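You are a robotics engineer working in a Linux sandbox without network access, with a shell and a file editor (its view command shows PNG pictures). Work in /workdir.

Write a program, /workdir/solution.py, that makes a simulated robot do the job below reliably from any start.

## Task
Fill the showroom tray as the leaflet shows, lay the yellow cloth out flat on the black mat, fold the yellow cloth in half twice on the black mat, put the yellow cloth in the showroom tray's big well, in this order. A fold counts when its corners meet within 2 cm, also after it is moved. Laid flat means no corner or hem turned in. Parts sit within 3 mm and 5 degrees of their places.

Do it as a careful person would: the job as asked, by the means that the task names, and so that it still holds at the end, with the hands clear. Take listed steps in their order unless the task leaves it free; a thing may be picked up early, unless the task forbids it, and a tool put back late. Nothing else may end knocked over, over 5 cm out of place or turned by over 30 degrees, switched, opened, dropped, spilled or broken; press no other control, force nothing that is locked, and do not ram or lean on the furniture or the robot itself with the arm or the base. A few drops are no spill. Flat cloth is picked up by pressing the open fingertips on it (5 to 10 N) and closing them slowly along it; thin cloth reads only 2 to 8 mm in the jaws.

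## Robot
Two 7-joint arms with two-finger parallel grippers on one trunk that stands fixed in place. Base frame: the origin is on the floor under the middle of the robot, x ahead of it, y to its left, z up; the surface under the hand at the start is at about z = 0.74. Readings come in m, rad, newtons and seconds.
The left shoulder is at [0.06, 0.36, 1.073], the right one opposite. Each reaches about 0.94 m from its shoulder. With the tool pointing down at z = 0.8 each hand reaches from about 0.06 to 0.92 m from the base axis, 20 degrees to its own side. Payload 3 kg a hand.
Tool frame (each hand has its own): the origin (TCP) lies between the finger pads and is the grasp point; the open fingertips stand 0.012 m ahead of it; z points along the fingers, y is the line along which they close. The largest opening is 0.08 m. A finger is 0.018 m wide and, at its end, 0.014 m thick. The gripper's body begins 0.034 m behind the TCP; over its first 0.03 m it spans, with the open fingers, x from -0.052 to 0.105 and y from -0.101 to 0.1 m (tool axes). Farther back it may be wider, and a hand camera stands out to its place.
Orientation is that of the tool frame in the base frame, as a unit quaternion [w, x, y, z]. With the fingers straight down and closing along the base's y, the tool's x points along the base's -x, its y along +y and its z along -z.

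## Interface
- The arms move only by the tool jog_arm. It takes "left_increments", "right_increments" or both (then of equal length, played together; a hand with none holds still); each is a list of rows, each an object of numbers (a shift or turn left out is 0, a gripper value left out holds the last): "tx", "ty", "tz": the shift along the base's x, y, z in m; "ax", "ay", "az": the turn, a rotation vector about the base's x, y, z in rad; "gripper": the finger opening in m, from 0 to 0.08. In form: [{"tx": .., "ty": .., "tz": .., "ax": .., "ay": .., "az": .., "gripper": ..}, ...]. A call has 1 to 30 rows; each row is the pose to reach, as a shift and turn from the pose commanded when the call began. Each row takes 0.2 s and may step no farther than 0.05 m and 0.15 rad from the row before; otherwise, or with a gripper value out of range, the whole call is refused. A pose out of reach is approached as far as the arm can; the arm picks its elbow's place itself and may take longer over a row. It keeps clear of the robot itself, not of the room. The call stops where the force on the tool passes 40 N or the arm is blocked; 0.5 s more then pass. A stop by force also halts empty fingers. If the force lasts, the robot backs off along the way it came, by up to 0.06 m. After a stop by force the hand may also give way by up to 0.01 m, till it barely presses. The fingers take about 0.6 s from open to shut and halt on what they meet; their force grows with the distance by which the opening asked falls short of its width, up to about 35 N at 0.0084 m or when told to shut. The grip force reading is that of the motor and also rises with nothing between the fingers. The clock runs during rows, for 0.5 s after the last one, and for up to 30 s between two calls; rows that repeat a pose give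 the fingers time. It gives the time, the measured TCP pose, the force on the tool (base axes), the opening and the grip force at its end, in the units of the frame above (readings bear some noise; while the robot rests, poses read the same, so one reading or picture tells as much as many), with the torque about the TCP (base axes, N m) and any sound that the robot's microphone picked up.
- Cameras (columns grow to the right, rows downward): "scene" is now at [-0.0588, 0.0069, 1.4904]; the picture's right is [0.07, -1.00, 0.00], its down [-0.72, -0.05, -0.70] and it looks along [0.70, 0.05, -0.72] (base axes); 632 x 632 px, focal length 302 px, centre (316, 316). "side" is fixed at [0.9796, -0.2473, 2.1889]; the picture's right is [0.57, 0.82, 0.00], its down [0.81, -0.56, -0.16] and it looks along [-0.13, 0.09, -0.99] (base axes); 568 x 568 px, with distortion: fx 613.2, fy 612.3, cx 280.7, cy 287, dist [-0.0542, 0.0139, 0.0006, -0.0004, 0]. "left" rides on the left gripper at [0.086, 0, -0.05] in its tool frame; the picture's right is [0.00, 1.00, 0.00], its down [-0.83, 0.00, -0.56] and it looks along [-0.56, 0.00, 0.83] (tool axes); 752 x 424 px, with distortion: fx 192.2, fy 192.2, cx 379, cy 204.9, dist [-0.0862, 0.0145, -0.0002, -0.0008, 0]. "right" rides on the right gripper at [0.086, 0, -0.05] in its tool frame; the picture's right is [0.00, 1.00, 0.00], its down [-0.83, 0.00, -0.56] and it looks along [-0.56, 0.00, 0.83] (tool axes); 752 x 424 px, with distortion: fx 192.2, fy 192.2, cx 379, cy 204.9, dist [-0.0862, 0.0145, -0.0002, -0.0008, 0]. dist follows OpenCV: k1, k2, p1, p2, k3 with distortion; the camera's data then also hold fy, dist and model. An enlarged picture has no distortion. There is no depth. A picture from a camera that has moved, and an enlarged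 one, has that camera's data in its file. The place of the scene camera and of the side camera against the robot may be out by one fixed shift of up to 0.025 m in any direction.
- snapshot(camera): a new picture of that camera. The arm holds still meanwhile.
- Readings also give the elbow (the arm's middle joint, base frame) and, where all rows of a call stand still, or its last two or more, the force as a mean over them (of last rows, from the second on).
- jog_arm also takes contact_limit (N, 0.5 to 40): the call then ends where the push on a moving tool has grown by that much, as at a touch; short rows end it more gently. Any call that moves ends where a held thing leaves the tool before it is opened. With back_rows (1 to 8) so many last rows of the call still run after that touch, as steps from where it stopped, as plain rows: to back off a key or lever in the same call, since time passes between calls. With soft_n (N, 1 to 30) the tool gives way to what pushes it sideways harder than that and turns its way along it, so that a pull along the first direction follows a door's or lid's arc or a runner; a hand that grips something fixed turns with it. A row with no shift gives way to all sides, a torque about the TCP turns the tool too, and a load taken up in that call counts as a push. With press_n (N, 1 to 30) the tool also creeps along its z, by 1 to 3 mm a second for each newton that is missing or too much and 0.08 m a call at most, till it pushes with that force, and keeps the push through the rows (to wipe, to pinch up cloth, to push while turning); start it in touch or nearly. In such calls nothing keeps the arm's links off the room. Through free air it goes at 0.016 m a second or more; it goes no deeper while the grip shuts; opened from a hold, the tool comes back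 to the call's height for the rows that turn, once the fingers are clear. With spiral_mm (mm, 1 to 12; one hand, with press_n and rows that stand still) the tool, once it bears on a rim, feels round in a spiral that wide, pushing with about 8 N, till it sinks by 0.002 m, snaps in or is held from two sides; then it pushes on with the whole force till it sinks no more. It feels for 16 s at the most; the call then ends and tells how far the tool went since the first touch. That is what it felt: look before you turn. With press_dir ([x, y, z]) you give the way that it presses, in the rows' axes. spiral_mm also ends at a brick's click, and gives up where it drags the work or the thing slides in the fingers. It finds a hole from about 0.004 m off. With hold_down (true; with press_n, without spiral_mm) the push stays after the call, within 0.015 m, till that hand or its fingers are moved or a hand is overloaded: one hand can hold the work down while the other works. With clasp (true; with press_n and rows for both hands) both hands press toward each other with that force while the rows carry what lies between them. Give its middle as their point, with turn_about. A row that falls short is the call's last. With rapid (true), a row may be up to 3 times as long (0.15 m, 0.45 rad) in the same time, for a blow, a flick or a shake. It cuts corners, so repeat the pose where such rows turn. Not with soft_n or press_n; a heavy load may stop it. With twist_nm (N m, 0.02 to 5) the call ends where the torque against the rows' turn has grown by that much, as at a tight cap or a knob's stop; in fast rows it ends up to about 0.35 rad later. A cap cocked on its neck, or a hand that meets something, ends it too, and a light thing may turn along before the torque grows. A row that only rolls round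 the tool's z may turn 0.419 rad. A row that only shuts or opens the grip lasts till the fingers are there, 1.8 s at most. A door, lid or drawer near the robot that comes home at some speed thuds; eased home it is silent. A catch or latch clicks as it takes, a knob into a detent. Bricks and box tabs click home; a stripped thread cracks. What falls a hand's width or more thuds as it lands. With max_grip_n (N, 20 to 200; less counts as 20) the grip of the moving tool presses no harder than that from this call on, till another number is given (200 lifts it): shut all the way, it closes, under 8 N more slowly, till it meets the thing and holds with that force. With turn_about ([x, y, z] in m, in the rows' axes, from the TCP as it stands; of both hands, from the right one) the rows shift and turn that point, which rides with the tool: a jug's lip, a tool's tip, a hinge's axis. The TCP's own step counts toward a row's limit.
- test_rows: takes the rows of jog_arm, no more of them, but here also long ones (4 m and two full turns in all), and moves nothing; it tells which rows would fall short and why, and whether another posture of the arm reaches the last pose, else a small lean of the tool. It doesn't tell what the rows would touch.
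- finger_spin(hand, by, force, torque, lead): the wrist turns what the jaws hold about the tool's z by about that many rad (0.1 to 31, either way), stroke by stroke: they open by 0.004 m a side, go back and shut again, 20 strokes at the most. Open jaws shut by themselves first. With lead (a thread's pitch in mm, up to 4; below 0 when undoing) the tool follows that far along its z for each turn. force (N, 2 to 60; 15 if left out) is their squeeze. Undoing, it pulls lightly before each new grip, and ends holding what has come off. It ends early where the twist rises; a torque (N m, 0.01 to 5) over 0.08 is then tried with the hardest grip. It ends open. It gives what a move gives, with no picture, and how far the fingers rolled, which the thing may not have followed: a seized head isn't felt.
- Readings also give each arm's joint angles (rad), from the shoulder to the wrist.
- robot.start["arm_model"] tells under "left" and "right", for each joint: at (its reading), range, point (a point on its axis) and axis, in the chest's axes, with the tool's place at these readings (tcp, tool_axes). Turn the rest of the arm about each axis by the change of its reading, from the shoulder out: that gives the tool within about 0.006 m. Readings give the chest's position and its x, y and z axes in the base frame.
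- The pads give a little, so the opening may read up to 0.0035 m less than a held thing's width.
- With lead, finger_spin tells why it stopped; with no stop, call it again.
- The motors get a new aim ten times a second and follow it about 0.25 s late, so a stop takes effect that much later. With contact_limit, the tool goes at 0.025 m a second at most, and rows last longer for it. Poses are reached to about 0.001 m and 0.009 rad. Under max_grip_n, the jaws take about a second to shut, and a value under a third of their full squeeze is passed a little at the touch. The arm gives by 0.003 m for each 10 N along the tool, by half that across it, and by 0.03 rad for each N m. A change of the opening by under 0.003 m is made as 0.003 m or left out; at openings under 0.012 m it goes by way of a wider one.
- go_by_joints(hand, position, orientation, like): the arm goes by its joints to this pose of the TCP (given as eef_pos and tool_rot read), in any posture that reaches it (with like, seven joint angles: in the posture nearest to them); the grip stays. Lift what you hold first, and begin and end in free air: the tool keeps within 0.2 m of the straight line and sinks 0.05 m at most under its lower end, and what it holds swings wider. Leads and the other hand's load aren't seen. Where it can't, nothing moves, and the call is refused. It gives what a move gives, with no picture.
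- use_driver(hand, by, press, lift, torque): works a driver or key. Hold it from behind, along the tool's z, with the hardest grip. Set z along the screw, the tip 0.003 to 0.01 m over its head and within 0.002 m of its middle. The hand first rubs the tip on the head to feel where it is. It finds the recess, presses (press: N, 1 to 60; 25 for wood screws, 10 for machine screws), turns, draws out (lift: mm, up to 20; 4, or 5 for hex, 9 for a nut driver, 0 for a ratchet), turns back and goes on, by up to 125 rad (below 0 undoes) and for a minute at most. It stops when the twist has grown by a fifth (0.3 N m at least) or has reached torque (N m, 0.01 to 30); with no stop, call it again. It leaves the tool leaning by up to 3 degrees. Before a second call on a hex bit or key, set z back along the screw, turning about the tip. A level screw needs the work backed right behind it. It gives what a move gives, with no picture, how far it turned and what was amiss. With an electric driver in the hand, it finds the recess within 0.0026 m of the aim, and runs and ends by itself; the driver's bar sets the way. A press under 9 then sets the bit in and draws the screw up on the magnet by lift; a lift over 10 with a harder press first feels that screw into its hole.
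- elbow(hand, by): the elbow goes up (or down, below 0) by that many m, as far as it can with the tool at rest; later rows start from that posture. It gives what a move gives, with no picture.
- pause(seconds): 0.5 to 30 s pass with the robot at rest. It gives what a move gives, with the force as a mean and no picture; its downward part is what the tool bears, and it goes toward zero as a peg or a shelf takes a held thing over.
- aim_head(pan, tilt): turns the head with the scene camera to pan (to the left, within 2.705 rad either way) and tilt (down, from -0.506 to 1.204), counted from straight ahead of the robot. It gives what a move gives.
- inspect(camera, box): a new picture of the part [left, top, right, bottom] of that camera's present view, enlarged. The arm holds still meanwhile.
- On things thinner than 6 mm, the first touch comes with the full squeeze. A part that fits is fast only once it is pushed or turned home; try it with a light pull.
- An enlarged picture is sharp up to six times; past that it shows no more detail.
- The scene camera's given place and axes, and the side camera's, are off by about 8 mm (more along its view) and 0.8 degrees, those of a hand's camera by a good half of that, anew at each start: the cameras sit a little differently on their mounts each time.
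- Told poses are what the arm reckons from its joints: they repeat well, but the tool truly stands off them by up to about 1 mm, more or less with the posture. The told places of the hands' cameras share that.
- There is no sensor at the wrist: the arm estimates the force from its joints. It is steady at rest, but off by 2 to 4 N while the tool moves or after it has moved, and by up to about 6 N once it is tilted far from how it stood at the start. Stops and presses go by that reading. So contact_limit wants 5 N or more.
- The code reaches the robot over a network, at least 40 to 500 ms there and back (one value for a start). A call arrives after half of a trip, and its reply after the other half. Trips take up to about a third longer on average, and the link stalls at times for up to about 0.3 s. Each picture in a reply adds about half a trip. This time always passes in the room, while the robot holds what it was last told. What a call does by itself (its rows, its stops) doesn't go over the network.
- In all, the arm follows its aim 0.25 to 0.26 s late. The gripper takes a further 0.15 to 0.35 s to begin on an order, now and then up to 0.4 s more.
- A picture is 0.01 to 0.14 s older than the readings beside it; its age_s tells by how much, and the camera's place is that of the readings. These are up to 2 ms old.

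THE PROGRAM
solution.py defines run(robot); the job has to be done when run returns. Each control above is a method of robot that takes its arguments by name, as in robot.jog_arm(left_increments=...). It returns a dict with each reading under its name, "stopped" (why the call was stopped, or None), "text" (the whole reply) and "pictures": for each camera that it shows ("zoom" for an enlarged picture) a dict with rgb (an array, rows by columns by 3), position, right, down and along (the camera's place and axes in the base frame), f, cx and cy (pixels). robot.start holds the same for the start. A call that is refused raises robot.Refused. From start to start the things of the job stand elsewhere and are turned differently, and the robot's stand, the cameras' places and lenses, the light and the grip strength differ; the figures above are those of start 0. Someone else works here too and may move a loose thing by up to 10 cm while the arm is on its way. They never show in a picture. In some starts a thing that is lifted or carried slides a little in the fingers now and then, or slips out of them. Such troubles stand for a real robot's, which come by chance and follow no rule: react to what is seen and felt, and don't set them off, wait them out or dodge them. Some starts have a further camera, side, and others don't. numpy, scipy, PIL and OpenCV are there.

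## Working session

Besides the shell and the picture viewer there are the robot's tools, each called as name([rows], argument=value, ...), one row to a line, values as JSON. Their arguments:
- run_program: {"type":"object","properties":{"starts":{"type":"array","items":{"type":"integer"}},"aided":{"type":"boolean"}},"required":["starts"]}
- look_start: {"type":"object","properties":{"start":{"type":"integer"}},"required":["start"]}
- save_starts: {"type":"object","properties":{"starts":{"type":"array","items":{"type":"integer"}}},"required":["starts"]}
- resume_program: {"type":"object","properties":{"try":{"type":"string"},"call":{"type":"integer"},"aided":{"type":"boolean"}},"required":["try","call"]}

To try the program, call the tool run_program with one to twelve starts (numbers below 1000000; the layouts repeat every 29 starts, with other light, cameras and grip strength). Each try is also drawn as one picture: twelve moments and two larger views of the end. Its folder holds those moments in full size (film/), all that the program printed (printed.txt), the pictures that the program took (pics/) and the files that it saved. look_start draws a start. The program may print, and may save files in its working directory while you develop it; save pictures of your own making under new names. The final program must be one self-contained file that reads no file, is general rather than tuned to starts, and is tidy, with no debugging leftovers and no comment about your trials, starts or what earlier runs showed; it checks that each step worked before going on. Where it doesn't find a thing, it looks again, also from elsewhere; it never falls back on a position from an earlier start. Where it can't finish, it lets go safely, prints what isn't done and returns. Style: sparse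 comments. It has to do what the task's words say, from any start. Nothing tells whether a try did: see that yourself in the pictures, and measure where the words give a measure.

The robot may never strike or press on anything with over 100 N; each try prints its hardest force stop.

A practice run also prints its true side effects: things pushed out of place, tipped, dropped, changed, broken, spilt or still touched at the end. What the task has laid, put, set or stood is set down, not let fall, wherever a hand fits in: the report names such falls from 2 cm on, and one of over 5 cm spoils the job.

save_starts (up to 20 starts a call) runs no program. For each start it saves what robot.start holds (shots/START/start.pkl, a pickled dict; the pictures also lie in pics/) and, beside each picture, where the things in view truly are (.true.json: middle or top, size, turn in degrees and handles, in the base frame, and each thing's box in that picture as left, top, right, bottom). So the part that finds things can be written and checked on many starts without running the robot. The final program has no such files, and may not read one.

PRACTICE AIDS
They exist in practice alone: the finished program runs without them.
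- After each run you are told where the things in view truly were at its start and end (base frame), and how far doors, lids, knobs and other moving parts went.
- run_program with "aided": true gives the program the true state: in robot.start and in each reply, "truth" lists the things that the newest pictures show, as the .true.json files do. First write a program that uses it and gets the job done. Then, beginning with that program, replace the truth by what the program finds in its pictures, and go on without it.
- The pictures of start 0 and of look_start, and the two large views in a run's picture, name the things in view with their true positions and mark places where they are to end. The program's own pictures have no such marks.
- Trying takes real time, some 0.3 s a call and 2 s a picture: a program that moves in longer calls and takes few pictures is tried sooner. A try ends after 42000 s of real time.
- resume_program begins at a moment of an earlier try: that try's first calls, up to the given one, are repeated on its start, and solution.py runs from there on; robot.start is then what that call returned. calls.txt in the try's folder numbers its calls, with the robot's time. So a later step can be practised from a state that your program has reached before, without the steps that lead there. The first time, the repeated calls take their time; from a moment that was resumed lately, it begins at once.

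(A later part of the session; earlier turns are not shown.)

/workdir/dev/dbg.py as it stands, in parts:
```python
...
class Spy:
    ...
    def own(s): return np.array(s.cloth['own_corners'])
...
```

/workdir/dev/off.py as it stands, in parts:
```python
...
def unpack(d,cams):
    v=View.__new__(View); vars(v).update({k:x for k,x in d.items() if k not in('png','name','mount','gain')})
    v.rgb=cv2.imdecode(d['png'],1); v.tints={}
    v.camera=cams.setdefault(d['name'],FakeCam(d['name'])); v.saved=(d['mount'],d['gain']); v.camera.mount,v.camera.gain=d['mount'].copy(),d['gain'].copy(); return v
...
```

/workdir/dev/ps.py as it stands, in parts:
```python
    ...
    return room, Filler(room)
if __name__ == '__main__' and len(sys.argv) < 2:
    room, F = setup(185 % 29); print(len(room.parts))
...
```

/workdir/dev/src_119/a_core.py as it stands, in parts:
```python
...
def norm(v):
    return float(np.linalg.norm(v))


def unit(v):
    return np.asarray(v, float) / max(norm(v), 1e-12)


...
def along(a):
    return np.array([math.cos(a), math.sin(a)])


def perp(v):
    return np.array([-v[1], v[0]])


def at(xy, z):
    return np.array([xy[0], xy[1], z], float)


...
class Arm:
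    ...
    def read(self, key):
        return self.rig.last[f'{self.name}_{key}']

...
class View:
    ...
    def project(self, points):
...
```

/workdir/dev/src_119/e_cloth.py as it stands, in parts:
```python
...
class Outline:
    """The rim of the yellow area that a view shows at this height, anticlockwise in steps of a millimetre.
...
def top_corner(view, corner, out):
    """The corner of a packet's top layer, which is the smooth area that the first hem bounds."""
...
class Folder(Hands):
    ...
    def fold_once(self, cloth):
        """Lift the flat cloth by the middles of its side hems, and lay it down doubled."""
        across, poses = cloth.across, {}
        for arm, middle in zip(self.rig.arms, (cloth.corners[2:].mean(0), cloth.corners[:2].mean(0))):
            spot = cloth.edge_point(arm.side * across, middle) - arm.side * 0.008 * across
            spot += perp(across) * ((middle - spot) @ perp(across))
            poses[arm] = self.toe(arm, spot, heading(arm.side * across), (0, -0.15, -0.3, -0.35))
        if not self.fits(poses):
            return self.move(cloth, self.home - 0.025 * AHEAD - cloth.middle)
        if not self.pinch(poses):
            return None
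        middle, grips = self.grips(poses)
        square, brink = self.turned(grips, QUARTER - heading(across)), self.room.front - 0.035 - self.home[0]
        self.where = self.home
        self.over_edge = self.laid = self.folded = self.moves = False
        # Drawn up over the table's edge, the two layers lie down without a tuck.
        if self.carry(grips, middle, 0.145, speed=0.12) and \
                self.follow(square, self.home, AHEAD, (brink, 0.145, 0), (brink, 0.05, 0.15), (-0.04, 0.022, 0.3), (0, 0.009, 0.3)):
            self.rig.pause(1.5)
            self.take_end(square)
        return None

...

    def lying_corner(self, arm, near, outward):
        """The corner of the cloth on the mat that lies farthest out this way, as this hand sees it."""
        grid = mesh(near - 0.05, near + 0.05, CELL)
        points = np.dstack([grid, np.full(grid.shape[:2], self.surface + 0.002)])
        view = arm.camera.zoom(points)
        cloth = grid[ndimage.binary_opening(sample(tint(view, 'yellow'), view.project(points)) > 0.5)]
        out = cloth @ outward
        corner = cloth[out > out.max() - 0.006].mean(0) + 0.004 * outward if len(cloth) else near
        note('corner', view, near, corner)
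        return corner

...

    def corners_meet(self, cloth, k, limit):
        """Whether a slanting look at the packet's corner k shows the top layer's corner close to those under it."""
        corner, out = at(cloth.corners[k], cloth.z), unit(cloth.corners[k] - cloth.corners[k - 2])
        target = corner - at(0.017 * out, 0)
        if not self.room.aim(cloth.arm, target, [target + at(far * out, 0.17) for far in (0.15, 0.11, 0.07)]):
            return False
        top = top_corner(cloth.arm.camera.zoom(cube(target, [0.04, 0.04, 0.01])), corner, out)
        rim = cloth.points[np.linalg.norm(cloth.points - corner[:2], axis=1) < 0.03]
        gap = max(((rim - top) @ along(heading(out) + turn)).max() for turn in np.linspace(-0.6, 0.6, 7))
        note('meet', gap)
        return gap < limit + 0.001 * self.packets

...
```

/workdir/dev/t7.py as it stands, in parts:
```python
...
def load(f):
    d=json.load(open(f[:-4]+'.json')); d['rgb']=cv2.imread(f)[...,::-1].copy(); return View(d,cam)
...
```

```bash
cd /workdir && for s in 194 195 197 199 200 201; do echo == $s; grep -E "LOOK f2|MEET|TRAY FILLED|uncurl|fold_once" runs/119_start$s/log.txt | cut -c1-300; done; grep -v 'as much as' runs/119_start197/log.txt | sed -n '1,/TRAY FILLED/p' | grep -i -E "charger" | cut -c1-260 | tail -30
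```

```text
== 194
482 TRAY FILLED
641  > fold_once
763 LOOK f2 28% at [665 234] sides [158 133 126 129] diag [193 193] dent 10 bulge 13 short 2 flaws [] | open 0.26 gaps [36 14  9 32 24  5] top 0.783 [[565, 225, 743], [591, 200, 748], [579, 205, 743], [587, 202, 745]]
961  > fold_once
1083 LOOK f2 29% at [658 218] sides [143 147 124 142] diag [187 205] dent 0 bulge 10 short 129 flaws [] | open 0.26 gaps [11  5 15 12 10 17] top 0.775 [[573, 178, 753], [574, 185, 744], [573, 180, 743], [583, 172, 750]]
1091 MEET 18 true 17
1121 LOOK f2 26% at [582 234] sides [140 143 117 141] diag [183 199] dent 1 bulge 9 short 134 flaws [] | open 0.24 gaps [ 9  6 11 12 10 14] top 0.776 [[491, 213, 746], [497, 217, 740], [496, 211, 738], [499, 204, 746]]
1138 LOOK f2 26% at [576 235] sides [142 145 115 139] diag [182 200] dent 1 bulge 9 short 5 flaws [] | open 0.24 gaps [10  6 12 13 10 16] top 0.775 [[485, 216, 745], [491, 220, 738], [490, 214, 736], [493, 206, 745]]
1208 LOOK f2 27% at [ 627 -298] sides [145 135 145 117] diag [185 198] dent 1 bulge 6 short 135 flaws [] | open 0.25 gaps [15  3 18  9 15 19] top 0.784 [[698, -235, 749], [687, -237, 759], [689, -238, 761], [701, -244, 749]]
1212 MEET 19 true 19
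== 195
755 TRAY FILLED
883  > fold_once
1003 LOOK f2 29% at [659 165] sides [144 143 127 142] diag [189 203] dent 0 bulge 8 short 129 flaws [] | open 0.26 gaps [19 20  9  9  2 17] top 0.778 [[573, 121, 745], [588, 119, 756], [573, 121, 743], [579, 127, 744]]
1011 MEET 25 true 20
1041 LOOK f2 27% at [569 186] sides [137 142 121 139] diag [186 196] dent 0 bulge 9 short 133 flaws [] | open 0.25 gaps [16 18  8  9  4 17] top 0.78 [[478, 160, 740], [487, 156, 752], [479, 160, 736], [485, 165, 738]]
1102 LOOK f2 27% at [ 629 -267] sides [134 142 136 129] diag [186 196] dent 2 bulge 8 short 132 flaws [] | open 0.25 gaps [ 8 14  6  9  5 16] top 0.775 [[710, -221, 751], [714, -228, 749], [708, -216, 751], [702, -218, 751]]
1106 MEET 5 true 16
== 197
566 TRAY FILLED
900  > fold_once
926  > fold_once
1066 LOOK f2 29% at [666 275] sides [143 142 127 146] diag [193 201] dent 0 bulge 9 short 3 flaws [] | open 0.26 gaps [12  5 11 10  7 15] top 0.773 [[576, 234, 743], [581, 245, 744], [579, 240, 743], [586, 231, 744]]
1075 MEET 11 true 15
1110 LOOK f2 28% at [571 299] sides [139 142 122 145] diag [189 198] dent 1 bulge 10 short 3 flaws [] | open 0.26 gaps [12  7 11 10  8 15] top 0.772 [[476, 276, 733], [484, 285, 733], [483, 279, 730], [484, 271, 737]]
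1178 LOOK f2 29% at [ 640 -242] sides [135 140 150 120] diag [186 199] dent 0 bulge 10 short 129 flaws [] | open 0.26 gaps [14  4 13  8 11 15] top 0.774 [[704, -170, 749], [691, -170, 753], [695, -170, 755], [703, -178, 749]]
1183 MEET 14 true 15
== 199
520 TRAY FILLED
1038  > uncurl
1060  > uncurl
1318  > uncurl
1463  > uncurl
1500  > fold_once
1635 LOOK f2 28% at [665 108] sides [139 139 126 139] diag [186 198] dent 0 bulge 9 short 5 flaws [] | open 0.26 gaps [ 7 12 14 12 18 10] top 0.775 [[585, 78, 758], [584, 77, 751], [579, 70, 743], [591, 70, 751]]
1643 MEET 18 true 18
1671 LOOK f2 26% at [567 124] sides [137 140 122 131] diag [183 191] dent 2 bulge 12 short 132 flaws [] | open 0.25 gaps [10 12 12 12 21  5] top 0.775 [[481, 102, 751], [485, 97, 743], [484, 91, 733], [486, 93, 745]]
1742 LOOK f2 26% at [ 640 -449] sides [139 143 132 116] diag [179 194] dent 3 bulge 14 short 2 flaws [] | open 0.24 gaps [ 8  9  7 11 13  6] top 0.778 [[691, -371, 749], [691, -378, 752], [698, -378, 757], [696, -381, 751]]
1750 MEET 11 true 13
== 200
529 TRAY FILLED
821  > fold_once
952 LOOK f2 28% at [666 158] sides [139 143 138 138] diag [196 199] dent 0 bulge 6 short 131 flaws [] | open 0.27 gaps [ 4  6  4  7 10  4] top 0.769 [[588, 120, 747], [585, 117, 746], [580, 115, 743], [583, 118, 743]]
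960 MEET 12 true 10
991 LOOK f2 27% at [580 172] sides [128 143 133 135] diag [193 189] dent 1 bulge 6 short 134 flaws [] | open 0.25 gaps [3 7 7 9 9 8] top 0.77 [[497, 140, 744], [496, 137, 744], [492, 134, 739], [499, 133, 738]]
1008 LOOK f2 27% at [578 172] sides [128 143 134 134] diag [192 189] dent 1 bulge 6 short 130 flaws [] | open 0.25 gaps [ 3  8  7 10 10  9] top 0.769 [[494, 141, 744], [493, 138, 744], [490, 135, 737], [497, 134, 737]]
1025 LOOK f2 26% at [566 174] sides [124 144 132 132] diag [188 188] dent -0 bulge 7 short 129 flaws [] | open 0.25 gaps [ 4 13  6 15 14 14] top 0.768 [[481, 145, 739], [480, 141, 739], [482, 139, 726], [488, 138, 728]]
1090 LOOK f2 26% at [ 649 -348] sides [136 139 118 127] diag [187 180] dent 0 bulge 12 short 4 flaws [] | open 0.24 gaps [3 9 6 9 9 8] top 0.772 [[695, -271, 749], [697, -273, 749], [699, -269, 757], [697, -275, 757]]
1094 MEET 11 true 9
== 201
516 TRAY FILLED
720  > fold_once
842 LOOK f2 28% at [675 111] sides [133 142 141 142] diag [196 198] dent 1 bulge 6 short 129 flaws [] | open 0.26 gaps [4 6 2 5 3 8] top 0.765 [[593, 68, 748], [592, 64, 748], [592, 69, 745], [592, 70, 743]]
851 MEET 11 true 8
882 LOOK f2 27% at [575 128] sides [134 142 134 140] diag [195 194] dent 0 bulge 5 short 134 flaws [] | open 0.25 gaps [4 4 4 8 4 7] top 0.763 [[488, 98, 745], [487, 94, 744], [488, 97, 741], [490, 96, 738]]
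898 LOOK f2 27% at [569 130] sides [130 144 135 140] diag [194 194] dent 1 bulge 5 short 135 flaws [] | open 0.25 gaps [ 5  5  5 10  5  9] top 0.764 [[481, 100, 743], [480, 96, 741], [482, 100, 738], [485, 99, 734]]
968 LOOK f2 22% at [ 645 -400] sides [140 136 107 109] diag [180 165] dent 10 bulge 8 short 111 flaws [] | open 0.21 gaps [ 4  1  8 10  4  9] top 0.787 [[697, -325, 750], [701, -327, 750], [700, -327, 751], [698, -335, 753]]
1254  > fold_once
1379 LOOK f2 28% at [660 116] sides [145 141 124 144] diag [192 199] dent 2 bulge 9 short 3 flaws [] | open 0.26 gaps [13 10  3  9  6  8] top 0.774 [[571, 81, 748], [583, 76, 748], [576, 82, 745], [579, 82, 745]]
1388 MEET 17 true 13
1415 LOOK f2 27% at [567 135] sides [140 142 121 140] diag [190 194] dent 1 bulge 9 short 131 flaws [] | open 0.25 gaps [13  7  2  9  8  8] top 0.773 [[475, 107, 739], [486, 101, 741], [483, 106, 737], [484, 108, 738]]
1478 LOOK f2 27% at [ 638 -396] sides [136 139 141 125] diag [185 197] dent 0 bulge 10 short 132 flaws [] | open 0.25 gaps [8 7 2 6 4 5] top 0.779 [[697, -318, 751], [697, -326, 749], [694, -321, 752], [694, -323, 752]]
1482 MEET 7 true 8
88 MOVE right charger [0.5472 0.1311] yaw -1.6 pitch 0.2 0.2 -> [ 0.8473 -0.1741  0.7674 -0.7868]
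112   lowered charger [0.0003 0.0003 0.0002] [0. 0.]
115 MOVE right charger [ 0.5888 -0.0067] yaw 0.3 pitch 0.35 0.35 -> [ 0.8465 -0.2234  0.7683 -0.7868]
138   lowered charger [ 0.0008 -0.0002 -0.0002] [0. 0.]
144 MOVE left charger [0.8187 0.1106] yaw -0.0 pitch 0.2 0.2 -> [ 0.5861 -0.0221  0.7594  0.5236]
168   lowered charger [ 0.0008 -0.0006  0.0001] [0. 0.]
176 MOVE right charger [ 0.5876 -0.0216] yaw 0.5 pitch 0.2 0.2 -> [ 0.8471 -0.2741  0.7674 -0.7868]
196   lowered charger [ 0.0006 -0.0001 -0.0002] [0. 0.]
203 MOVE left charger [0.7481 0.1249] yaw 4.5 pitch 0.65 0.65 -> [0.5661 0.0144 0.7609 1.309 ]
234   lowered charger [-0.0001 -0.     -0.0003] [0. 0.]
242 MOVE right charger [0.5667 0.0184] yaw -1.8 pitch 0.0 0.0 -> [ 0.8479 -0.3249  0.7659 -1.834 ]
263   lowered charger [-0.0001  0.0003  0.0011] [0. 0.]
566   check charger [1.5 0. ] err [ 0.6 -0.2 -1.6] yaw 0 tilt 0/4 s0.74
566   check charger [0.8 0. ] err [0.7 0.3 0.4] yaw 0 tilt 0/0 s0.77
566   check charger [0.8 0. ] err [-0.2  0.3  0.4] yaw 0 tilt 0/0 s0.83
566   check charger [0.6 0. ] err [ 0.2 -0.3  0.4] yaw 0 tilt 0/0 s0.86
```

```bash
cd /workdir && for s in 194 195 196 197 198 199 200 201; do echo == $s; grep -v 'as much as' runs/119_start$s/log.txt | grep -v pinched | grep -B1 -A1 -E "> fold_once|> uncurl" | cut -c1-330; done; cat dev/ears.py
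```

```text
== 194
641 LOOK f0 102% at [700 261] sides [271 269 273 266] diag [387 376] dent 3 bulge 6 short 4 flaws [6, 14, 10, 11] | open 0.97 gaps [272 265 269 266 387 371] top 0.751 [[837, 400, 743], [565, 391, 747], [563, 126, 743], [832, 134, 748]]
641  > fold_once
    corner [481. 114.] expected [481. 114.] [[481, 118, 732], [488, 107, 742], [690, -79, 741], [674, -77, 741]]
--
961 LOOK f0 102% at [697 257] sides [272 258 278 267] diag [383 377] dent 3 bulge 8 short 8 flaws [9, 16, 15, 9] | open 0.96 gaps [261 272 266 272 380 378] top 0.754 [[831, 391, 743], [834, 130, 743], [562, 123, 746], [559, 389, 743]]
961  > fold_once
    corner [479. 114.] expected [479. 114.] [[479, 118, 738], [672, -79, 744], [673, -85, 748], [481, 112, 737]]
== 195
883 LOOK f0 104% at [697 219] sides [271 266 273 267] diag [387 374] dent 1 bulge 8 short 4 flaws [8, 18, 11, 15] | open 0.97 gaps [268 265 271 263 385 370] top 0.752 [[823, 359, 745], [556, 337, 749], [567, 72, 743], [837, 96, 743]]
883  > fold_once
    corner [476. 139.] expected [476. 139.] [[479, 142, 727], [482, 136, 743], [676, -60, 741], [670, -50, 741]]
== 196
794 LOOK f0 103% at [712 217] sides [262 275 274 272] diag [389 377] dent 3 bulge 7 short 7 flaws [11, 16, 12, 9] | open 0.96 gaps [267 271 262 269 382 374] top 0.753 [[857, 337, 749], [591, 362, 746], [564, 92, 743], [825, 70, 744]]
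794  > fold_once
    corner [476.  86.] expected [476.  86.] [[481, 90, 726], [480, 83, 734], [671, -114, 741], [668, -108, 741]]
== 197
900 LOOK f0 104% at [696 308] sides [273 271 271 273] diag [383 386] dent 4 bulge 7 short 2 flaws [7, 10, 10, 9] | open 0.97 gaps [270 270 272 270 381 384] top 0.751 [[832, 439, 743], [827, 169, 743], [557, 175, 748], [562, 447, 743]]
900  > fold_once
900  > move [-0.022  0.   ]
926 LOOK f0 104% at [674 308] sides [271 270 271 272] diag [382 384] dent 4 bulge 9 short 2 flaws [8, 8, 11, 9] | open 0.97 gaps [270 271 272 271 382 385] top 0.75 [[808, 438, 743], [802, 168, 743], [531, 175, 748], [537, 447, 741]]
926  > fold_once
    corner [483. 161.] expected [483. 161.] [[483, 162, 736], [682, -31, 743], [681, -35, 746], [485, 160, 738]]
== 198
655 LOOK f0 102% at [698 114] sides [265 268 274 271] diag [389 372] dent 5 bulge 7 short 6 flaws [9, 22, 13, 10] | open 0.95 gaps [266 268 266 265 383 370] top 0.752 [[830, 250, 752], [564, 246, 746], [560, -22, 743], [826, -15, 743]]
655  > fold_once
    corner [482.  84.] expected [482.  84.] [[487, 81, 729], [483, 79, 737], [679, -115, 741], [687, -81, 740]]
== 199
1038 LOOK f0 102% at [696  93] sides [265 260 260 263] diag [359 383] dent 0 bulge 11 short 10 flaws [26, 13, 37, 14] | open 0.95 gaps [254 268 264 252 379 354] top 0.757 [[579, 237, 757], [553, -15, 743], [818, -57, 741], [829, 207, 743]]
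1038  > uncurl
1060 LOOK f0 103% at [696  92] sides [265 260 262 266] diag [361 383] dent 0 bulge 11 short 9 flaws [27, 12, 35, 15] | open 0.96 gaps [256 266 264 253 380 355] top 0.757 [[578, 237, 757], [555, -18, 743], [818, -57, 741], [829, 207, 743]]
1060  > uncurl
1089 LOOK f0 105% at [703  98] sides [267 264 256 271] diag [364 383] dent 0 bulge 18 short 9 flaws [23, 12, 50, 14] | open 0.98 gaps [262 270 268 253 382 362] top 0.757 [[584, 244, 757], [558, -16, 743], [826, -51, 741], [835, 217, 743]]
--
1318 LOOK f0 104% at [698 101] sides [271 266 257 267] diag [367 383] dent 0 bulge 12 short 10 flaws [18, 11, 35, 14] | open 0.96 gaps [260 269 267 248 377 361] top 0.76 [[572, 237, 760], [561, -22, 743], [830, -37, 743], [820, 230, 747]]
1318  > uncurl
1346 LOOK f0 106% at [708 110] sides [269 251 273 269] diag [368 384] dent 0 bulge 26 short 10 flaws [17, 14, 51, 18] | open 0.98 gaps [264 269 264 253 378 363] top 0.759 [[580, 246, 759], [571, -17, 743], [840, -28, 743], [832, 236, 743]]
--
1463 LOOK f0 104% at [696 112] sides [272 273 254 265] diag [383 368] dent 1 bulge 12 short 9 flaws [10, 13, 22, 30] | open 0.95 gaps [261 263 261 245 371 357] top 0.759 [[814, 248, 743], [823, -13, 754], [560, -23, 747], [569, 238, 749]]
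1463  > uncurl
1500 LOOK f0 105% at [695 114] sides [273 275 260 267] diag [384 377] dent 1 bulge 13 short 4 flaws [8, 10, 18, 24] | open 0.97 gaps [261 263 266 249 371 364] top 0.759 [[814, 248, 743], [823, -13, 754], [560, -23, 746], [565, 243, 748]]
1500  > fold_once
    corner [477.  88.] expected [477.  88.] [[480, 91, 742], [668, -108, 741], [671, -114, 747], [488, 86, 740]]
== 200
821 LOOK f0 104% at [703 217] sides [265 269 266 268] diag [371 384] dent 0 bulge 9 short 4 flaws [17, 16, 21, 13] | open 0.95 gaps [265 268 264 268 384 370] top 0.751 [[571, 356, 743], [836, 343, 743], [832, 75, 743], [568, 88, 747]]
821  > fold_once
    corner [474.  89.] expected [474.  89.] [[481, 90, 733], [481, 86, 733], [675, -110, 744], [668, -104, 747]]
== 201
720 LOOK f0 104% at [704 166] sides [271 278 270 269] diag [378 391] dent 2 bulge 6 short 2 flaws [14, 7, 9, 9] | open 0.97 gaps [270 271 263 269 383 376] top 0.753 [[569, 306, 746], [839, 300, 746], [833, 29, 753], [570, 37, 743]]
720  > fold_once
    corner [476.  87.] expected [476.  87.] [[478, 91, 736], [484, 86, 723], [676, -107, 741], [669, -104, 742]]
--
1254 LOOK f0 103% at [693 179] sides [274 274 271 262] diag [383 382] dent 3 bulge 7 short 4 flaws [11, 7, 8, 16] | open 0.96 gaps [270 262 269 269 381 375] top 0.753 [[820, 322, 746], [551, 303, 743], [562, 41, 743], [831, 53, 752]]
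1254  > fold_once
    corner [479.  86.] expected [479.  86.] [[482, 90, 726], [487, 82, 730], [674, -112, 741], [671, -108, 741]]
exec(open('/workdir/dev/off.py').read())
for d in sorted(glob.glob('/workdir/runs/*')):
    run = os.path.basename(d)
    if int(run[:3]) < int(sys.argv[1]) or int(run[:3]) > int(sys.argv[2]) or not os.path.exists(d + '/views.pkl') or not os.path.exists(d + '/log.txt'): continue
    log = open(d + '/log.txt').read()
    if 'LOOK f0 ' not in log or 'taut' not in log: continue
    raw = pickle.load(open(d + '/views.pkl', 'rb')); cams = {}; out = []
    ev = [(float(l.split()[0]), 'S' if 'taut' in l else 'F' if ' fetch l' in l or ' fetch r' in l else '|') for l in log.split('\n') if 'taut' in l or ' fetch l' in l or ' fetch r' in l or '> fold_again' in l]
    for tag, dd in raw:
        if 'view_of' not in tag: continue
        c = [x for x in dd['things'] or [] if 'cloth' in x['name']]
        if not c or c[0]['lies_open'] < 0.93: continue
        t = float(tag.split('@')[1])
        if t > 3000: continue
        v = unpack(dd, cams); own = np.array(c[0]['own_corners']); o = Outline(v, 0.744, own[:, :2].mean(0)); half = SIDE / 2 + 0.0005
        if own[:, 2].min() < 0.735: continue
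        place = optimize.least_squares(lambda p: rim_distance((o.points - p[:2]) @ rot_z(p[2])[:2, :2], (half, half), 0), [*o.middle, heading(o.ahead)], loss='cauchy', f_scale=0.002).x
        corners = place[:2] + lattice((-half, half), (-half, half)) @ rot_z(-place[2])[:2, :2]
        off = [np.linalg.norm(corners - c[:2], axis=1).min() * 1000 for c in own]
        ev.append((t, ' %d[%s] ' % (t, ' '.join('%.0f%s' % (x, '^' if c[2] > 0.749 else '') for x, c in zip(off, own)))))
    print(run, ''.join(e for _, e in sorted(ev)), flush=True)
```

```bash
cd /workdir && cp runs/119_start198/sheet.png tmp/m1.png; ls runs/119_start198/pics | tail -40
```

```text
347_zoom.json
347_zoom.png
352_zoom.json
352_zoom.png
357_zoom.json
357_zoom.png
359_zoom.json
359_zoom.png
362_zoom.json
362_zoom.png
364_zoom.json
364_zoom.png
367_zoom.json
367_zoom.png
380_zoom.json
380_zoom.png
391_zoom.json
391_zoom.png
404_zoom.json
404_zoom.png
416_zoom.json
416_zoom.png
426_zoom.json
426_zoom.png
453_zoom.json
453_zoom.png
467_zoom.json
467_zoom.png
468_zoom.json
468_zoom.png
484_zoom.json
484_zoom.png
487_zoom.json
487_zoom.png
500_zoom.json
500_zoom.png
529_zoom.json
529_zoom.png
531_zoom.json
531_zoom.png
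```

View /workdir/tmp/m1.png

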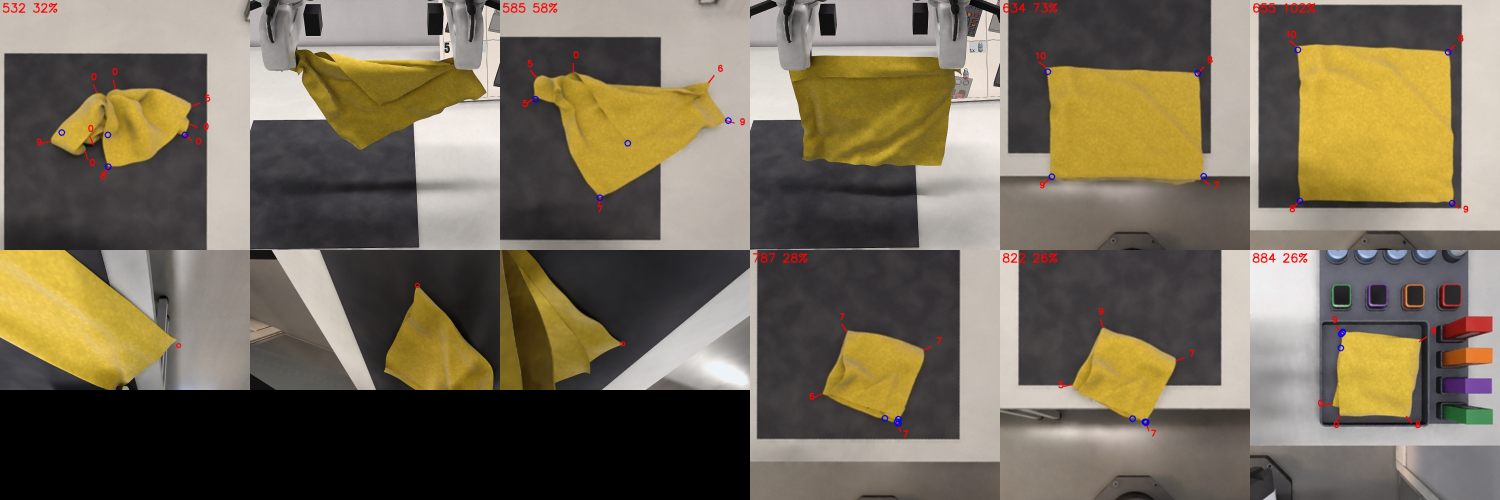

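```bash
cd /workdir && cat dev/off.py; sed -n 60,140p dev/dbg.py; cat dev/hooks.py | head -70
```

```text
import json,glob,sys,pickle,os,time
sys.path.insert(0,'/workdir')
for _f in sorted(glob.glob('/workdir/src/*.py')): exec(compile(open(_f).read(),_f,'exec'))
from dev.mont import mont
from dev.truth import things as true_things
np.set_printoptions(precision=4,suppress=True,linewidth=170)
class FakeCam:
    def __init__(s,name): s.name=name; s.mount=np.zeros(6); s.gain=np.ones(3); s.arm=None if name=='scene' else name
def unpack(d,cams):
    v=View.__new__(View); vars(v).update({k:x for k,x in d.items() if k not in('png','name','mount','gain')})
    v.rgb=cv2.imdecode(d['png'],1); v.tints={}
    v.camera=cams.setdefault(d['name'],FakeCam(d['name'])); v.saved=(d['mount'],d['gain']); v.camera.mount,v.camera.gain=d['mount'].copy(),d['gain'].copy(); return v
def views_of(run):
    cams={}
    return [(t,unpack(d,cams)) for t,d in pickle.load(open(f'/workdir/runs/{run}/views.pkl','rb'))],cams
def draw(v,things,crop=None):
    im=v.rgb[...,::-1].copy(); S=16
    for t in things:
        for pts in [e[0] for e in t.kind.edges]+t.kind.bodies[1:]:
            h=cv2.convexHull((v.project(t.world(pts))*S).astype(np.int32)); cv2.polylines(im,[h],True,(0,255,255),1,cv2.LINE_AA,4)
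    c=cv2.findContours(hand_mask(v),0,1)[0]; cv2.drawContours(im,c,-1,(255,0,255),1)
    return im
KINDS={'pack':PACK,'head':WATCH,'charger':CHARGER,'bottle':BOTTLE}
def truth_parts(ts):
    out=[]
    for t in ts:
        k=KINDS.get(t['name'].split()[-1])
        if k:
            p=np.array(t['centre']); 
            if t.get('tilt',0)==0 and abs(p[2]-0.74-k.half[2])<0.0011: p[2]=0.74+k.half[2]
            out.append(Thing(k,{CHARGER:'blue',BOTTLE:'sky'}.get(k,t['name'].split()[0]),p,math.radians(t['yaw'])))
    return out

VIEWS = []; SPY = []
def _hook(name):
    plain = getattr(Camera, name)
    def f(self, *a, **k):
        v = plain(self, *a, **k)
        import inspect as _i
        VIEWS.append((_i.stack()[1].function + '/' + _i.stack()[2].function + '@%.0f' % SPY[0].t, pack_view(v, SPY[0].things)))
        return v
    setattr(Camera, name, f)
_hook('snap'); _hook('zoom')
def true_of(part):
    c = [t for t in SPY[0].things if t['name'].endswith(part.kind.name) and (part.colour not in ORDER or t['name'].startswith(part.colour))]
    return min(c, key=lambda t: norm(np.array(t['centre']) - part.pos)) if c else None
def vs(part):
    t = true_of(part)
    if not t: return 'no truth s%.2f' % part.support
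    return 'err %s yaw %.0f tilt %.0f/%s s%.2f' % (np.round((part.pos - t['centre']) * 1000, 1), 0 if part.kind.round else math.degrees(wrap(part.yaw - math.radians(t['yaw']))), math.degrees(math.acos(min(1, part.rot[2, 2]))), t.get('tilt'), part.support)
def note(tag, *a):
    t = '%.0f' % SPY[0].t
    if tag == 'move':
        m = a[0]
        print(t, 'MOVE', m.arm.name, m.part, m.part.pos[:2], 'yaw %.1f' % m.hands[0][1][3], 'pitch', m.hands[0][1][4], m.hands[1][1][4], '->', m.hands[1][1][:4])
    elif tag == 'in hand':
        print(t, '  hand: shift', np.round((a[1].pos - a[0].pos) @ a[2].rot * 1000, 1), vs(a[1]), 'w', a[2].width, 'TRUE slide', true_of(a[0]) and np.round((true_of(a[0])['centre'] - a[0].pos) * 1000))
    elif tag == 'tray':
        w = [x for x in SPY[0].things if 'well' in x['name']]
        print(t, '  TRAY seen-old', np.round((a[0].pos - a[1].pos) * 1000, 1), 'yaw', round(a[0].yaw, 4), round(a[1].yaw, 4), 's%.2f' % a[0].support, 'seen-true', w and np.round((a[0].pos - w[0]['top']) * 1000, 1))
    elif tag == 'check':
        print(t, '  check', a[0], np.round(np.array(mismatch(*a)) * [1000, 57], 1), vs(a[0]))
    elif tag == 'set down':
        tr = true_of(a[0])
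        print(t, '  down:', np.round(np.array(a[2]) * [1000, 57], 1), vs(a[0]), 'true-goal', tr and np.round((tr['centre'] - a[1].pos) * 1000, 1), tr and tr['yaw'])
    else:
        print(t, ' ', tag, *a)
def guarded(robot, job):
    import sys, traceback
    robot = Spy(robot); SPY.append(robot); out = sys.stdout; sys.stdout = open('log.txt', 'w', buffering=1); end = 'ok'
    try:
        end = job(robot)
    except Exception as e:
        traceback.print_exc(file=sys.stdout); end = repr(e)[:200]
    sys.stdout = out; print(end)
    pickle.dump(VIEWS, open('views.pkl', 'wb'))
SHOTS = []
def shot(tag, room, c=None):
    c = room.mat.pos * [1, 0.5, 1] + [0, 0, 0.08] if c is None else c
    v = room.rig.head.zoom(cube(c, [0.2, 0.3, 0.14])); im = v.rgb[..., ::-1].copy()
    cv2.putText(im, '%s %.0f' % (tag, SPY[0].t), (5, 30), 0, 1.0, (0, 0, 255), 2); SHOTS.append(im); sheet()
    print('%.0f' % SPY[0].t, tag, np.round(SPY[0].own() * 1000).astype(int).tolist(), SPY[0].cloth['lies_open'], 'w', [a.width for a in room.rig.arms])
def top(tag, o, v=None):
    v = v or LAST[0]; c = o.middle; g = mesh(c - 0.22, c + 0.22, 0.0007)[::-1, ::-1]
    im = sample(v.rgb, v.project(np.dstack([g, np.full(g.shape[:2], 0.744)])))[..., ::-1].copy()
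    f = lambda p: (int((c[1] + 0.22 - p[1]) / 0.0007), int((c[0] + 0.22 - p[0]) / 0.0007))
    for t in o.tips: cv2.line(im, f(t.pos), f(t.pos - 0.015 * t.inward), (0, 0, 255), 2); cv2.putText(im, '%.0f' % (t.merit * 10), f(t.pos - 0.025 * t.inward), 0, 0.7, (0, 0, 255), 2)
    for k, p in enumerate(SPY[0].own()): cv2.circle(im, f(p), 7, (255, 0, 0), 2)
    cv2.putText(im, '%s %.0f%%' % (tag, 100 * o.area / 0.0729), (5, 30), 0, 1.0, (0, 0, 255), 2); SHOTS.append(im); sheet()
LAST = [None]
_oi = Outline.__init__
def _oi2(self, view, *a, **k): LAST[0] = view; _oi(self, view, *a, **k)
Outline.__init__ = _oi2
def sheet(w=250, cols=6):
    ims = []
    for i in SHOTS:
        k = w / max(i.shape[:2]); i = cv2.resize(i, None, fx=k, fy=k, interpolation=cv2.INTER_AREA)[:w, :w]
        ims.append(cv2.copyMakeBorder(i, 0, w - i.shape[0], 0, w - i.shape[1], 0))
    ims += [0 * ims[0]] * (-len(ims) % cols)
    cv2.imwrite('sheet.png', np.vstack([np.hstack(ims[k:k + cols]) for k in range(0, len(ims), cols)]))
```

```bash
cd /workdir && cat > dev/lc.py <<'E'
exec(open('/workdir/dev/off.py').read())
cache='/workdir/tmp/lc.pkl'; D=pickle.load(open(cache,'rb')) if os.path.exists(cache) else {}
for d in sorted(glob.glob('/workdir/runs/*')):
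    run=os.path.basename(d)
    if int(run[:3])<100 or run in D or not os.path.exists(d+'/views.pkl'): continue
    D[run]=[(t,dd) for t,dd in pickle.load(open(d+'/views.pkl','rb')) if any(k in t for k in ('lying_corner','take_end','corners_meet'))]
pickle.dump(D,open(cache,'wb'))
if __name__=='__main__' and len(sys.argv)>1:
  ims=[]
  for run,L in D.items():
    for t,dd in L:
        if 'lying_corner' not in t or dd['name']!='right': continue
        v=unpack(dd,{}); own=np.array([x for x in dd['things'] if 'cloth' in x['name']][0]['own_corners']); low=own[np.argsort(own[:,2])[:2]]
        c=low.mean(0); u=v.project(c).astype(int); s=int(norm(v.project(c+[0,0.04,0])-u))
        im=v.rgb[...,::-1].copy()
        for p in low: cv2.circle(im,tuple(int(x) for x in v.project(p)),3,(255,0,0),-1)
        im=cv2.copyMakeBorder(im,s,s,s,s,0)[u[1]:u[1]+2*s,u[0]:u[0]+2*s]; im=cv2.resize(im,(200,200),interpolation=cv2.INTER_AREA)
        g=norm(low[0]-low[1])*1000
        cv2.putText(im,'%s %.0f'%(run[:3]+'_'+run[9:],g),(3,15),0,0.5,(0,0,255),1); ims.append((g,im))
  ims.sort(key=lambda x:-x[0]); print(len(ims),[round(g) for g,_ in ims]); ims=[i for _,i in ims][:48]; ims+=[0*ims[0]]*(-len(ims)%8)
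  cv2.imwrite('/workdir/tmp/m1.png',np.vstack([np.hstack(ims[k:k+8]) for k in range(0,len(ims),8)]))
E
python3 dev/lc.py x
```

```text
52 [33, 22, 21, 21, 20, 16, 16, 15, 13, 13, 11, 11, 9, 9, 9, 9, 9, 9, 8, 8, 8, 8, 8, 7, 7, 7, 6, 6, 6, 5, 5, 5, 5, 5, 4, 4, 4, 4, 4, 3, 3, 3, 3, 3, 2, 2, 2, 2, 2, 1, 1, 1]
```

View /workdir/tmp/m1.png

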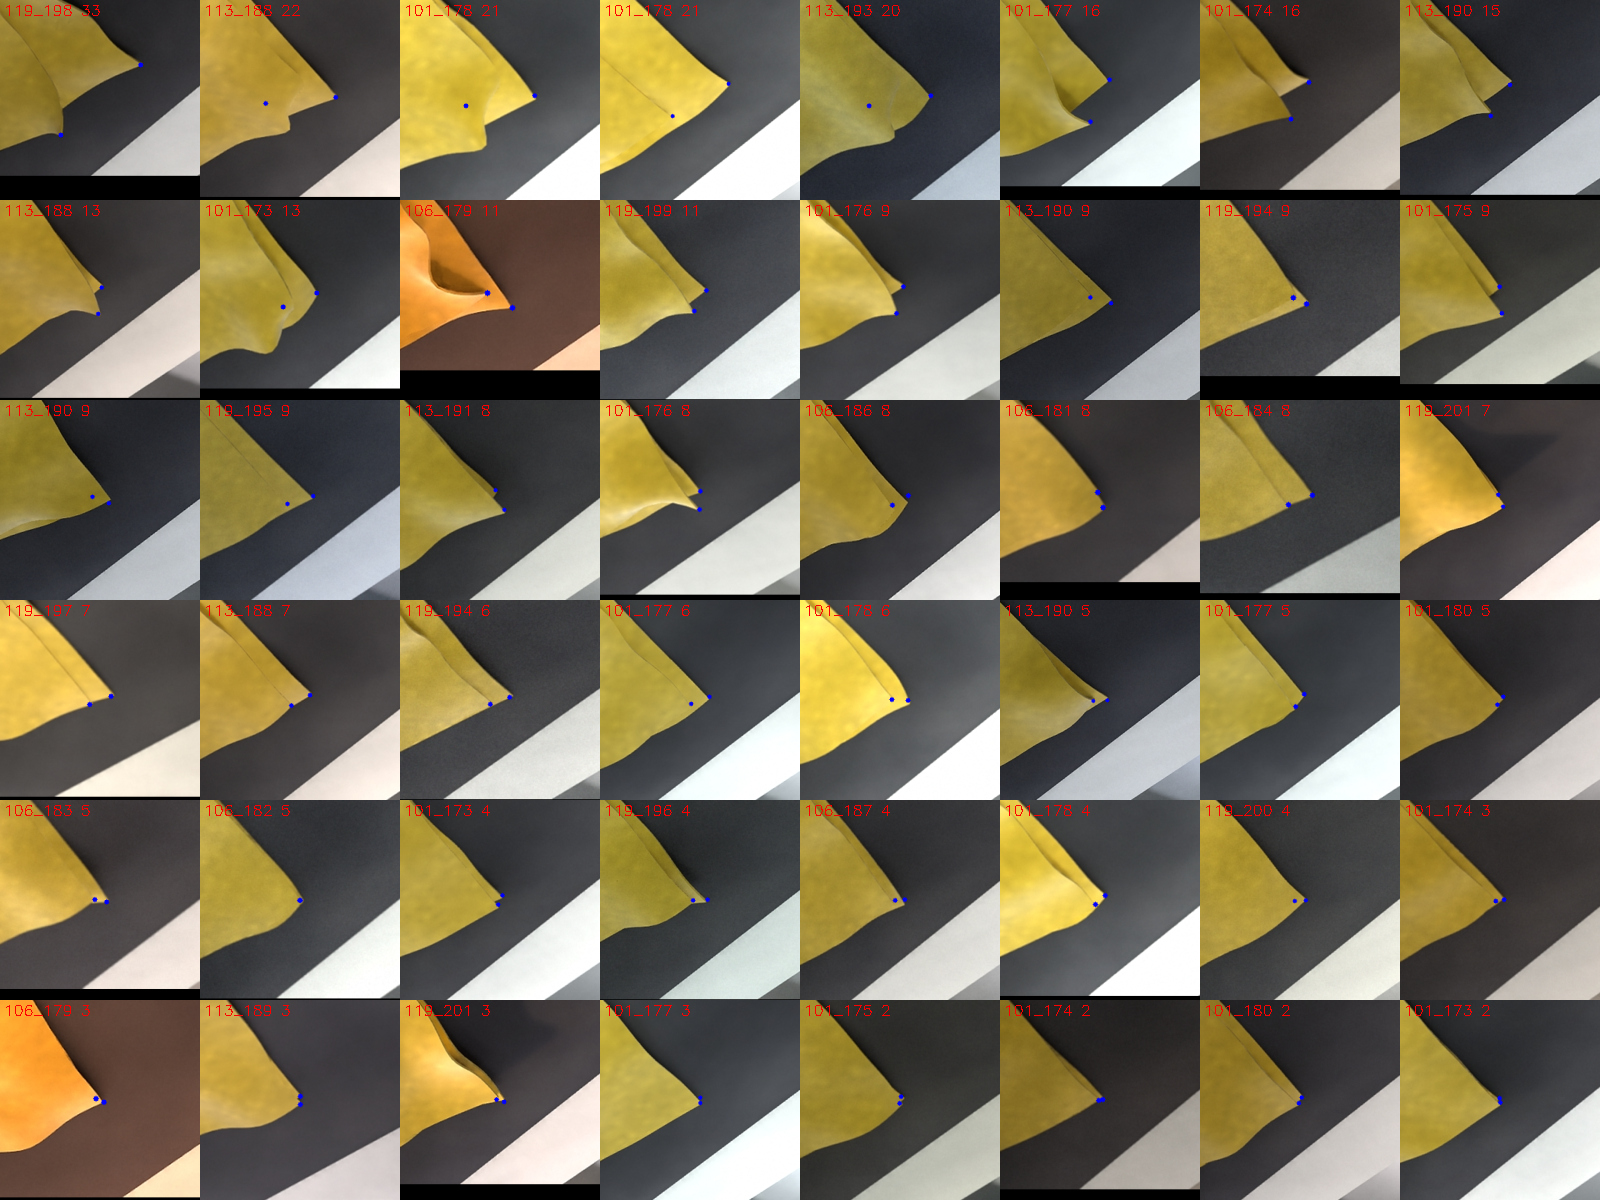

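```bash
cd /workdir && cat > dev/lc2.py <<'E'
import sys; sys.argv=sys.argv[:1]
exec(open('/workdir/dev/lc.py').read())
R=[]
for run,L in D.items():
    for t,dd in L:
        if 'lying_corner' not in t or dd['name']!='right': continue
        v=unpack(dd,{}); own=np.array([x for x in dd['things'] if 'cloth' in x['name']][0]['own_corners']); low=own[np.argsort(own[:,2])[:2]]
        near=low[0,:2]+[0.005,0]; way=along(-0.33); outward=unit(-perp(way)-way)
        o=Outline(v,0.744,near)
        if not o.found: print(run,'not found',o.area); continue
        tip=o.points[np.argmax(o.points@outward)]; k=np.argmax(o.points@outward)
        s=''
        for n in (5,8):
            P=ndimage.gaussian_filter1d(o.points,1,axis=0,mode='wrap')
            back, ahead = (np.roll(P, m, axis=0) - P for m in (n, -n))
            turn = np.arctan2(ahead[:, 0] * back[:, 1] - ahead[:, 1] * back[:, 0], -(ahead * back).sum(1))
            d=np.linalg.norm(o.points-tip,axis=1)
            m=(d>0.012)&(d<0.045)
            s+=' | n%d max %.2f @%.0f min %.2f @%.0f'%(n,turn[m].max(),d[m][turn[m].argmax()]*1000,turn[m].min(),d[m][turn[m].argmin()]*1000)
        top=top_corner(v,at(tip,0.744),outward)
        R.append((norm(low[0]-low[1])*1000,run,s,' top %.0f'%(norm(top-tip)*1000), ' area %.4f'%o.area))
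for r in sorted(R,reverse=True): print('%.0f'%r[0],*r[1:])
E
python3 dev/lc2.py
```

```text
33 119_start198  | n5 max 1.73 @38 min -0.59 @41 | n8 max 1.60 @38 min -0.71 @29  top 2  area 0.0078
22 113_start188  | n5 max 1.13 @20 min -0.94 @14 | n8 max 1.22 @21 min -0.94 @14  top 1  area 0.0071
21 101_start178  | n5 max 0.95 @28 min -0.88 @19 | n8 max 1.25 @28 min -0.96 @18  top 1  area 0.0076
21 101_start178  | n5 max 0.22 @14 min -0.20 @29 | n8 max 0.24 @14 min -0.12 @30  top 1  area 0.0094
20 113_start193  | n5 max 0.82 @24 min -0.38 @18 | n8 max 0.85 @25 min -0.35 @35  top 1  area 0.0072
16 101_start177  | n5 max 1.01 @22 min -0.33 @12 | n8 max 1.16 @21 min -0.78 @12  top 22  area 0.0087
16 101_start174  | n5 max 1.46 @18 min -0.29 @42 | n8 max 1.59 @18 min -0.37 @44  top 56  area 0.0076
15 113_start190  | n5 max 1.75 @15 min -0.45 @13 | n8 max 1.49 @15 min -0.46 @21  top 1  area 0.0072
13 113_start188  | n5 max 0.94 @16 min -0.40 @19 | n8 max 0.74 @16 min -0.59 @13  top 1  area 0.0090
13 101_start173  | n5 max 1.24 @30 min -0.53 @33 | n8 max 1.54 @30 min -0.70 @34  top 1  area 0.0075
11 106_start179  | n5 max 0.18 @44 min -0.23 @14 | n8 max 0.18 @44 min -0.33 @15  top 1  area 0.0054
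11 119_start199  | n5 max 0.42 @31 min -0.48 @17 | n8 max 0.61 @13 min -0.52 @18  top 1  area 0.0078
9 101_start176  | n5 max 1.10 @13 min -0.23 @42 | n8 max 0.95 @14 min -0.34 @12  top 1  area 0.0088
9 113_start190  | n5 max 0.21 @16 min -0.13 @43 | n8 max 0.30 @12 min -0.18 @45  top 1  area 0.0072
9 119_start194  | n5 max 0.14 @38 min -0.17 @13 | n8 max 0.15 @41 min -0.11 @13  top 1  area 0.0062
9 101_start175  | n5 max 0.77 @16 min -0.65 @12 | n8 max 0.60 @17 min -0.47 @12  top 1  area 0.0093
9 113_start190  | n5 max 0.23 @12 min -0.28 @17 | n8 max 0.16 @12 min -0.18 @39  top 1  area 0.0076
9 119_start195  | n5 max 0.22 @21 min -0.30 @16 | n8 max 0.24 @26 min -0.22 @15  top 1  area 0.0086
8 113_start191  | n5 max 0.55 @13 min -0.29 @23 | n8 max 0.41 @14 min -0.31 @23  top 1  area 0.0087
8 101_start176  | n5 max 0.18 @20 min -0.18 @34 | n8 max 0.38 @13 min -0.27 @12  top 8  area 0.0089
8 106_start186  | n5 max 0.65 @17 min -0.44 @30 | n8 max 0.71 @17 min -0.48 @30  top 1  area 0.0076
8 106_start181  | n5 max 0.17 @12 min -0.21 @28 | n8 max 0.32 @12 min -0.18 @28  top 0  area 0.0066
8 106_start184  | n5 max 0.24 @36 min -0.14 @44 | n8 max 0.28 @34 min -0.17 @44  top 1  area 0.0075
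7 119_start201  | n5 max 0.27 @13 min -0.27 @18 | n8 max 0.25 @13 min -0.27 @20  top 1  area 0.0073
7 119_start197  | n5 max 0.32 @37 min -0.19 @16 | n8 max 0.35 @35 min -0.18 @17  top 7  area 0.0067
7 113_start188  | n5 max 0.31 @19 min -0.18 @34 | n8 max 0.37 @19 min -0.20 @36  top 1  area 0.0070
6 119_start194  | n5 max 0.08 @31 min -0.09 @14 | n8 max 0.08 @43 min -0.09 @14  top 7  area 0.0087
6 101_start177  | n5 max 0.23 @12 min -0.36 @22 | n8 max 0.29 @12 min -0.35 @22  top 0  area 0.0092
6 101_start178  | n5 max 0.23 @38 min -0.22 @13 | n8 max 0.32 @39 min -0.18 @13  top 1  area 0.0074
5 113_start190  | n5 max 0.39 @16 min -0.18 @30 | n8 max 0.43 @18 min -0.19 @32  top 5  area 0.0093
5 101_start177  | n5 max 0.37 @13 min -0.24 @21 | n8 max 0.47 @13 min -0.17 @21  top 1  area 0.0076
5 106_start183  | n5 max 0.28 @19 min -0.18 @30 | n8 max 0.41 @15 min -0.24 @30  top 5  area 0.0070
5 101_start180  | n5 max 0.31 @19 min -0.14 @32 | n8 max 0.36 @15 min -0.20 @27  top 1  area 0.0083
5 106_start182  | n5 max 0.40 @14 min -0.23 @32 | n8 max 0.52 @14 min -0.20 @30  top 1  area 0.0077
4 101_start173  | n5 max 0.13 @30 min -0.18 @42 | n8 max 0.17 @27 min -0.21 @42  top 1  area 0.0094
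4 119_start196  | n5 max 0.43 @18 min -0.51 @28 | n8 max 0.59 @17 min -0.57 @28  top 6  area 0.0077
4 106_start187  | n5 max 0.26 @24 min -0.26 @13 | n8 max 0.14 @24 min -0.19 @13  top 1  area 0.0094
4 101_start178  | n5 max 0.42 @14 min -0.26 @22 | n8 max 0.53 @14 min -0.16 @22  top 1  area 0.0072
4 119_start200  | n5 max 0.19 @25 min -0.18 @32 | n8 max 0.24 @22 min -0.16 @33  top 1  area 0.0090
3 101_start174  | n5 max 0.22 @13 min -0.18 @31 | n8 max 0.30 @18 min -0.18 @31  top 1  area 0.0070
3 119_start201  | n5 max 0.25 @39 min -0.29 @45 | n8 max 0.22 @38 min -0.27 @45  top 2  area 0.0078
3 113_start189  | n5 max 0.47 @16 min -0.28 @27 | n8 max 0.58 @16 min -0.35 @28  top 0  area 0.0061
3 106_start179  | n5 max 0.41 @31 min -0.69 @13 | n8 max 0.59 @35 min -0.50 @13  top 3  area 0.0054
3 101_start177  | n5 max 0.10 @13 min -0.30 @40 | n8 max 0.13 @22 min -0.31 @40  top 1  area 0.0089
2 101_start175  | n5 max 0.33 @12 min -0.14 @36 | n8 max 0.37 @13 min -0.18 @36  top 1  area 0.0085
2 101_start174  | n5 max 0.09 @25 min -0.13 @42 | n8 max 0.10 @24 min -0.14 @43  top 2  area 0.0070
2 101_start180  | n5 max 0.33 @35 min -0.29 @43 | n8 max 0.45 @33 min -0.35 @17  top 1  area 0.0100
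2 101_start178  | n5 max 0.34 @16 min -0.29 @27 | n8 max 0.47 @14 min -0.31 @26  top 5  area 0.0083
2 101_start173  | n5 max 0.18 @30 min -0.18 @44 | n8 max 0.22 @31 min -0.22 @44  top 1  area 0.0088
1 106_start187  | n5 max 0.29 @41 min -0.29 @28 | n8 max 0.34 @44 min -0.28 @25  top 1  area 0.0092
1 101_start173  | n5 max 0.29 @28 min -0.14 @43 | n8 max 0.33 @29 min -0.19 @43  top 1  area 0.0090
1 101_start173  | n5 max 0.13 @38 min -0.13 @32 | n8 max 0.11 @38 min -0.13 @32  top 1  area 0.0097
```

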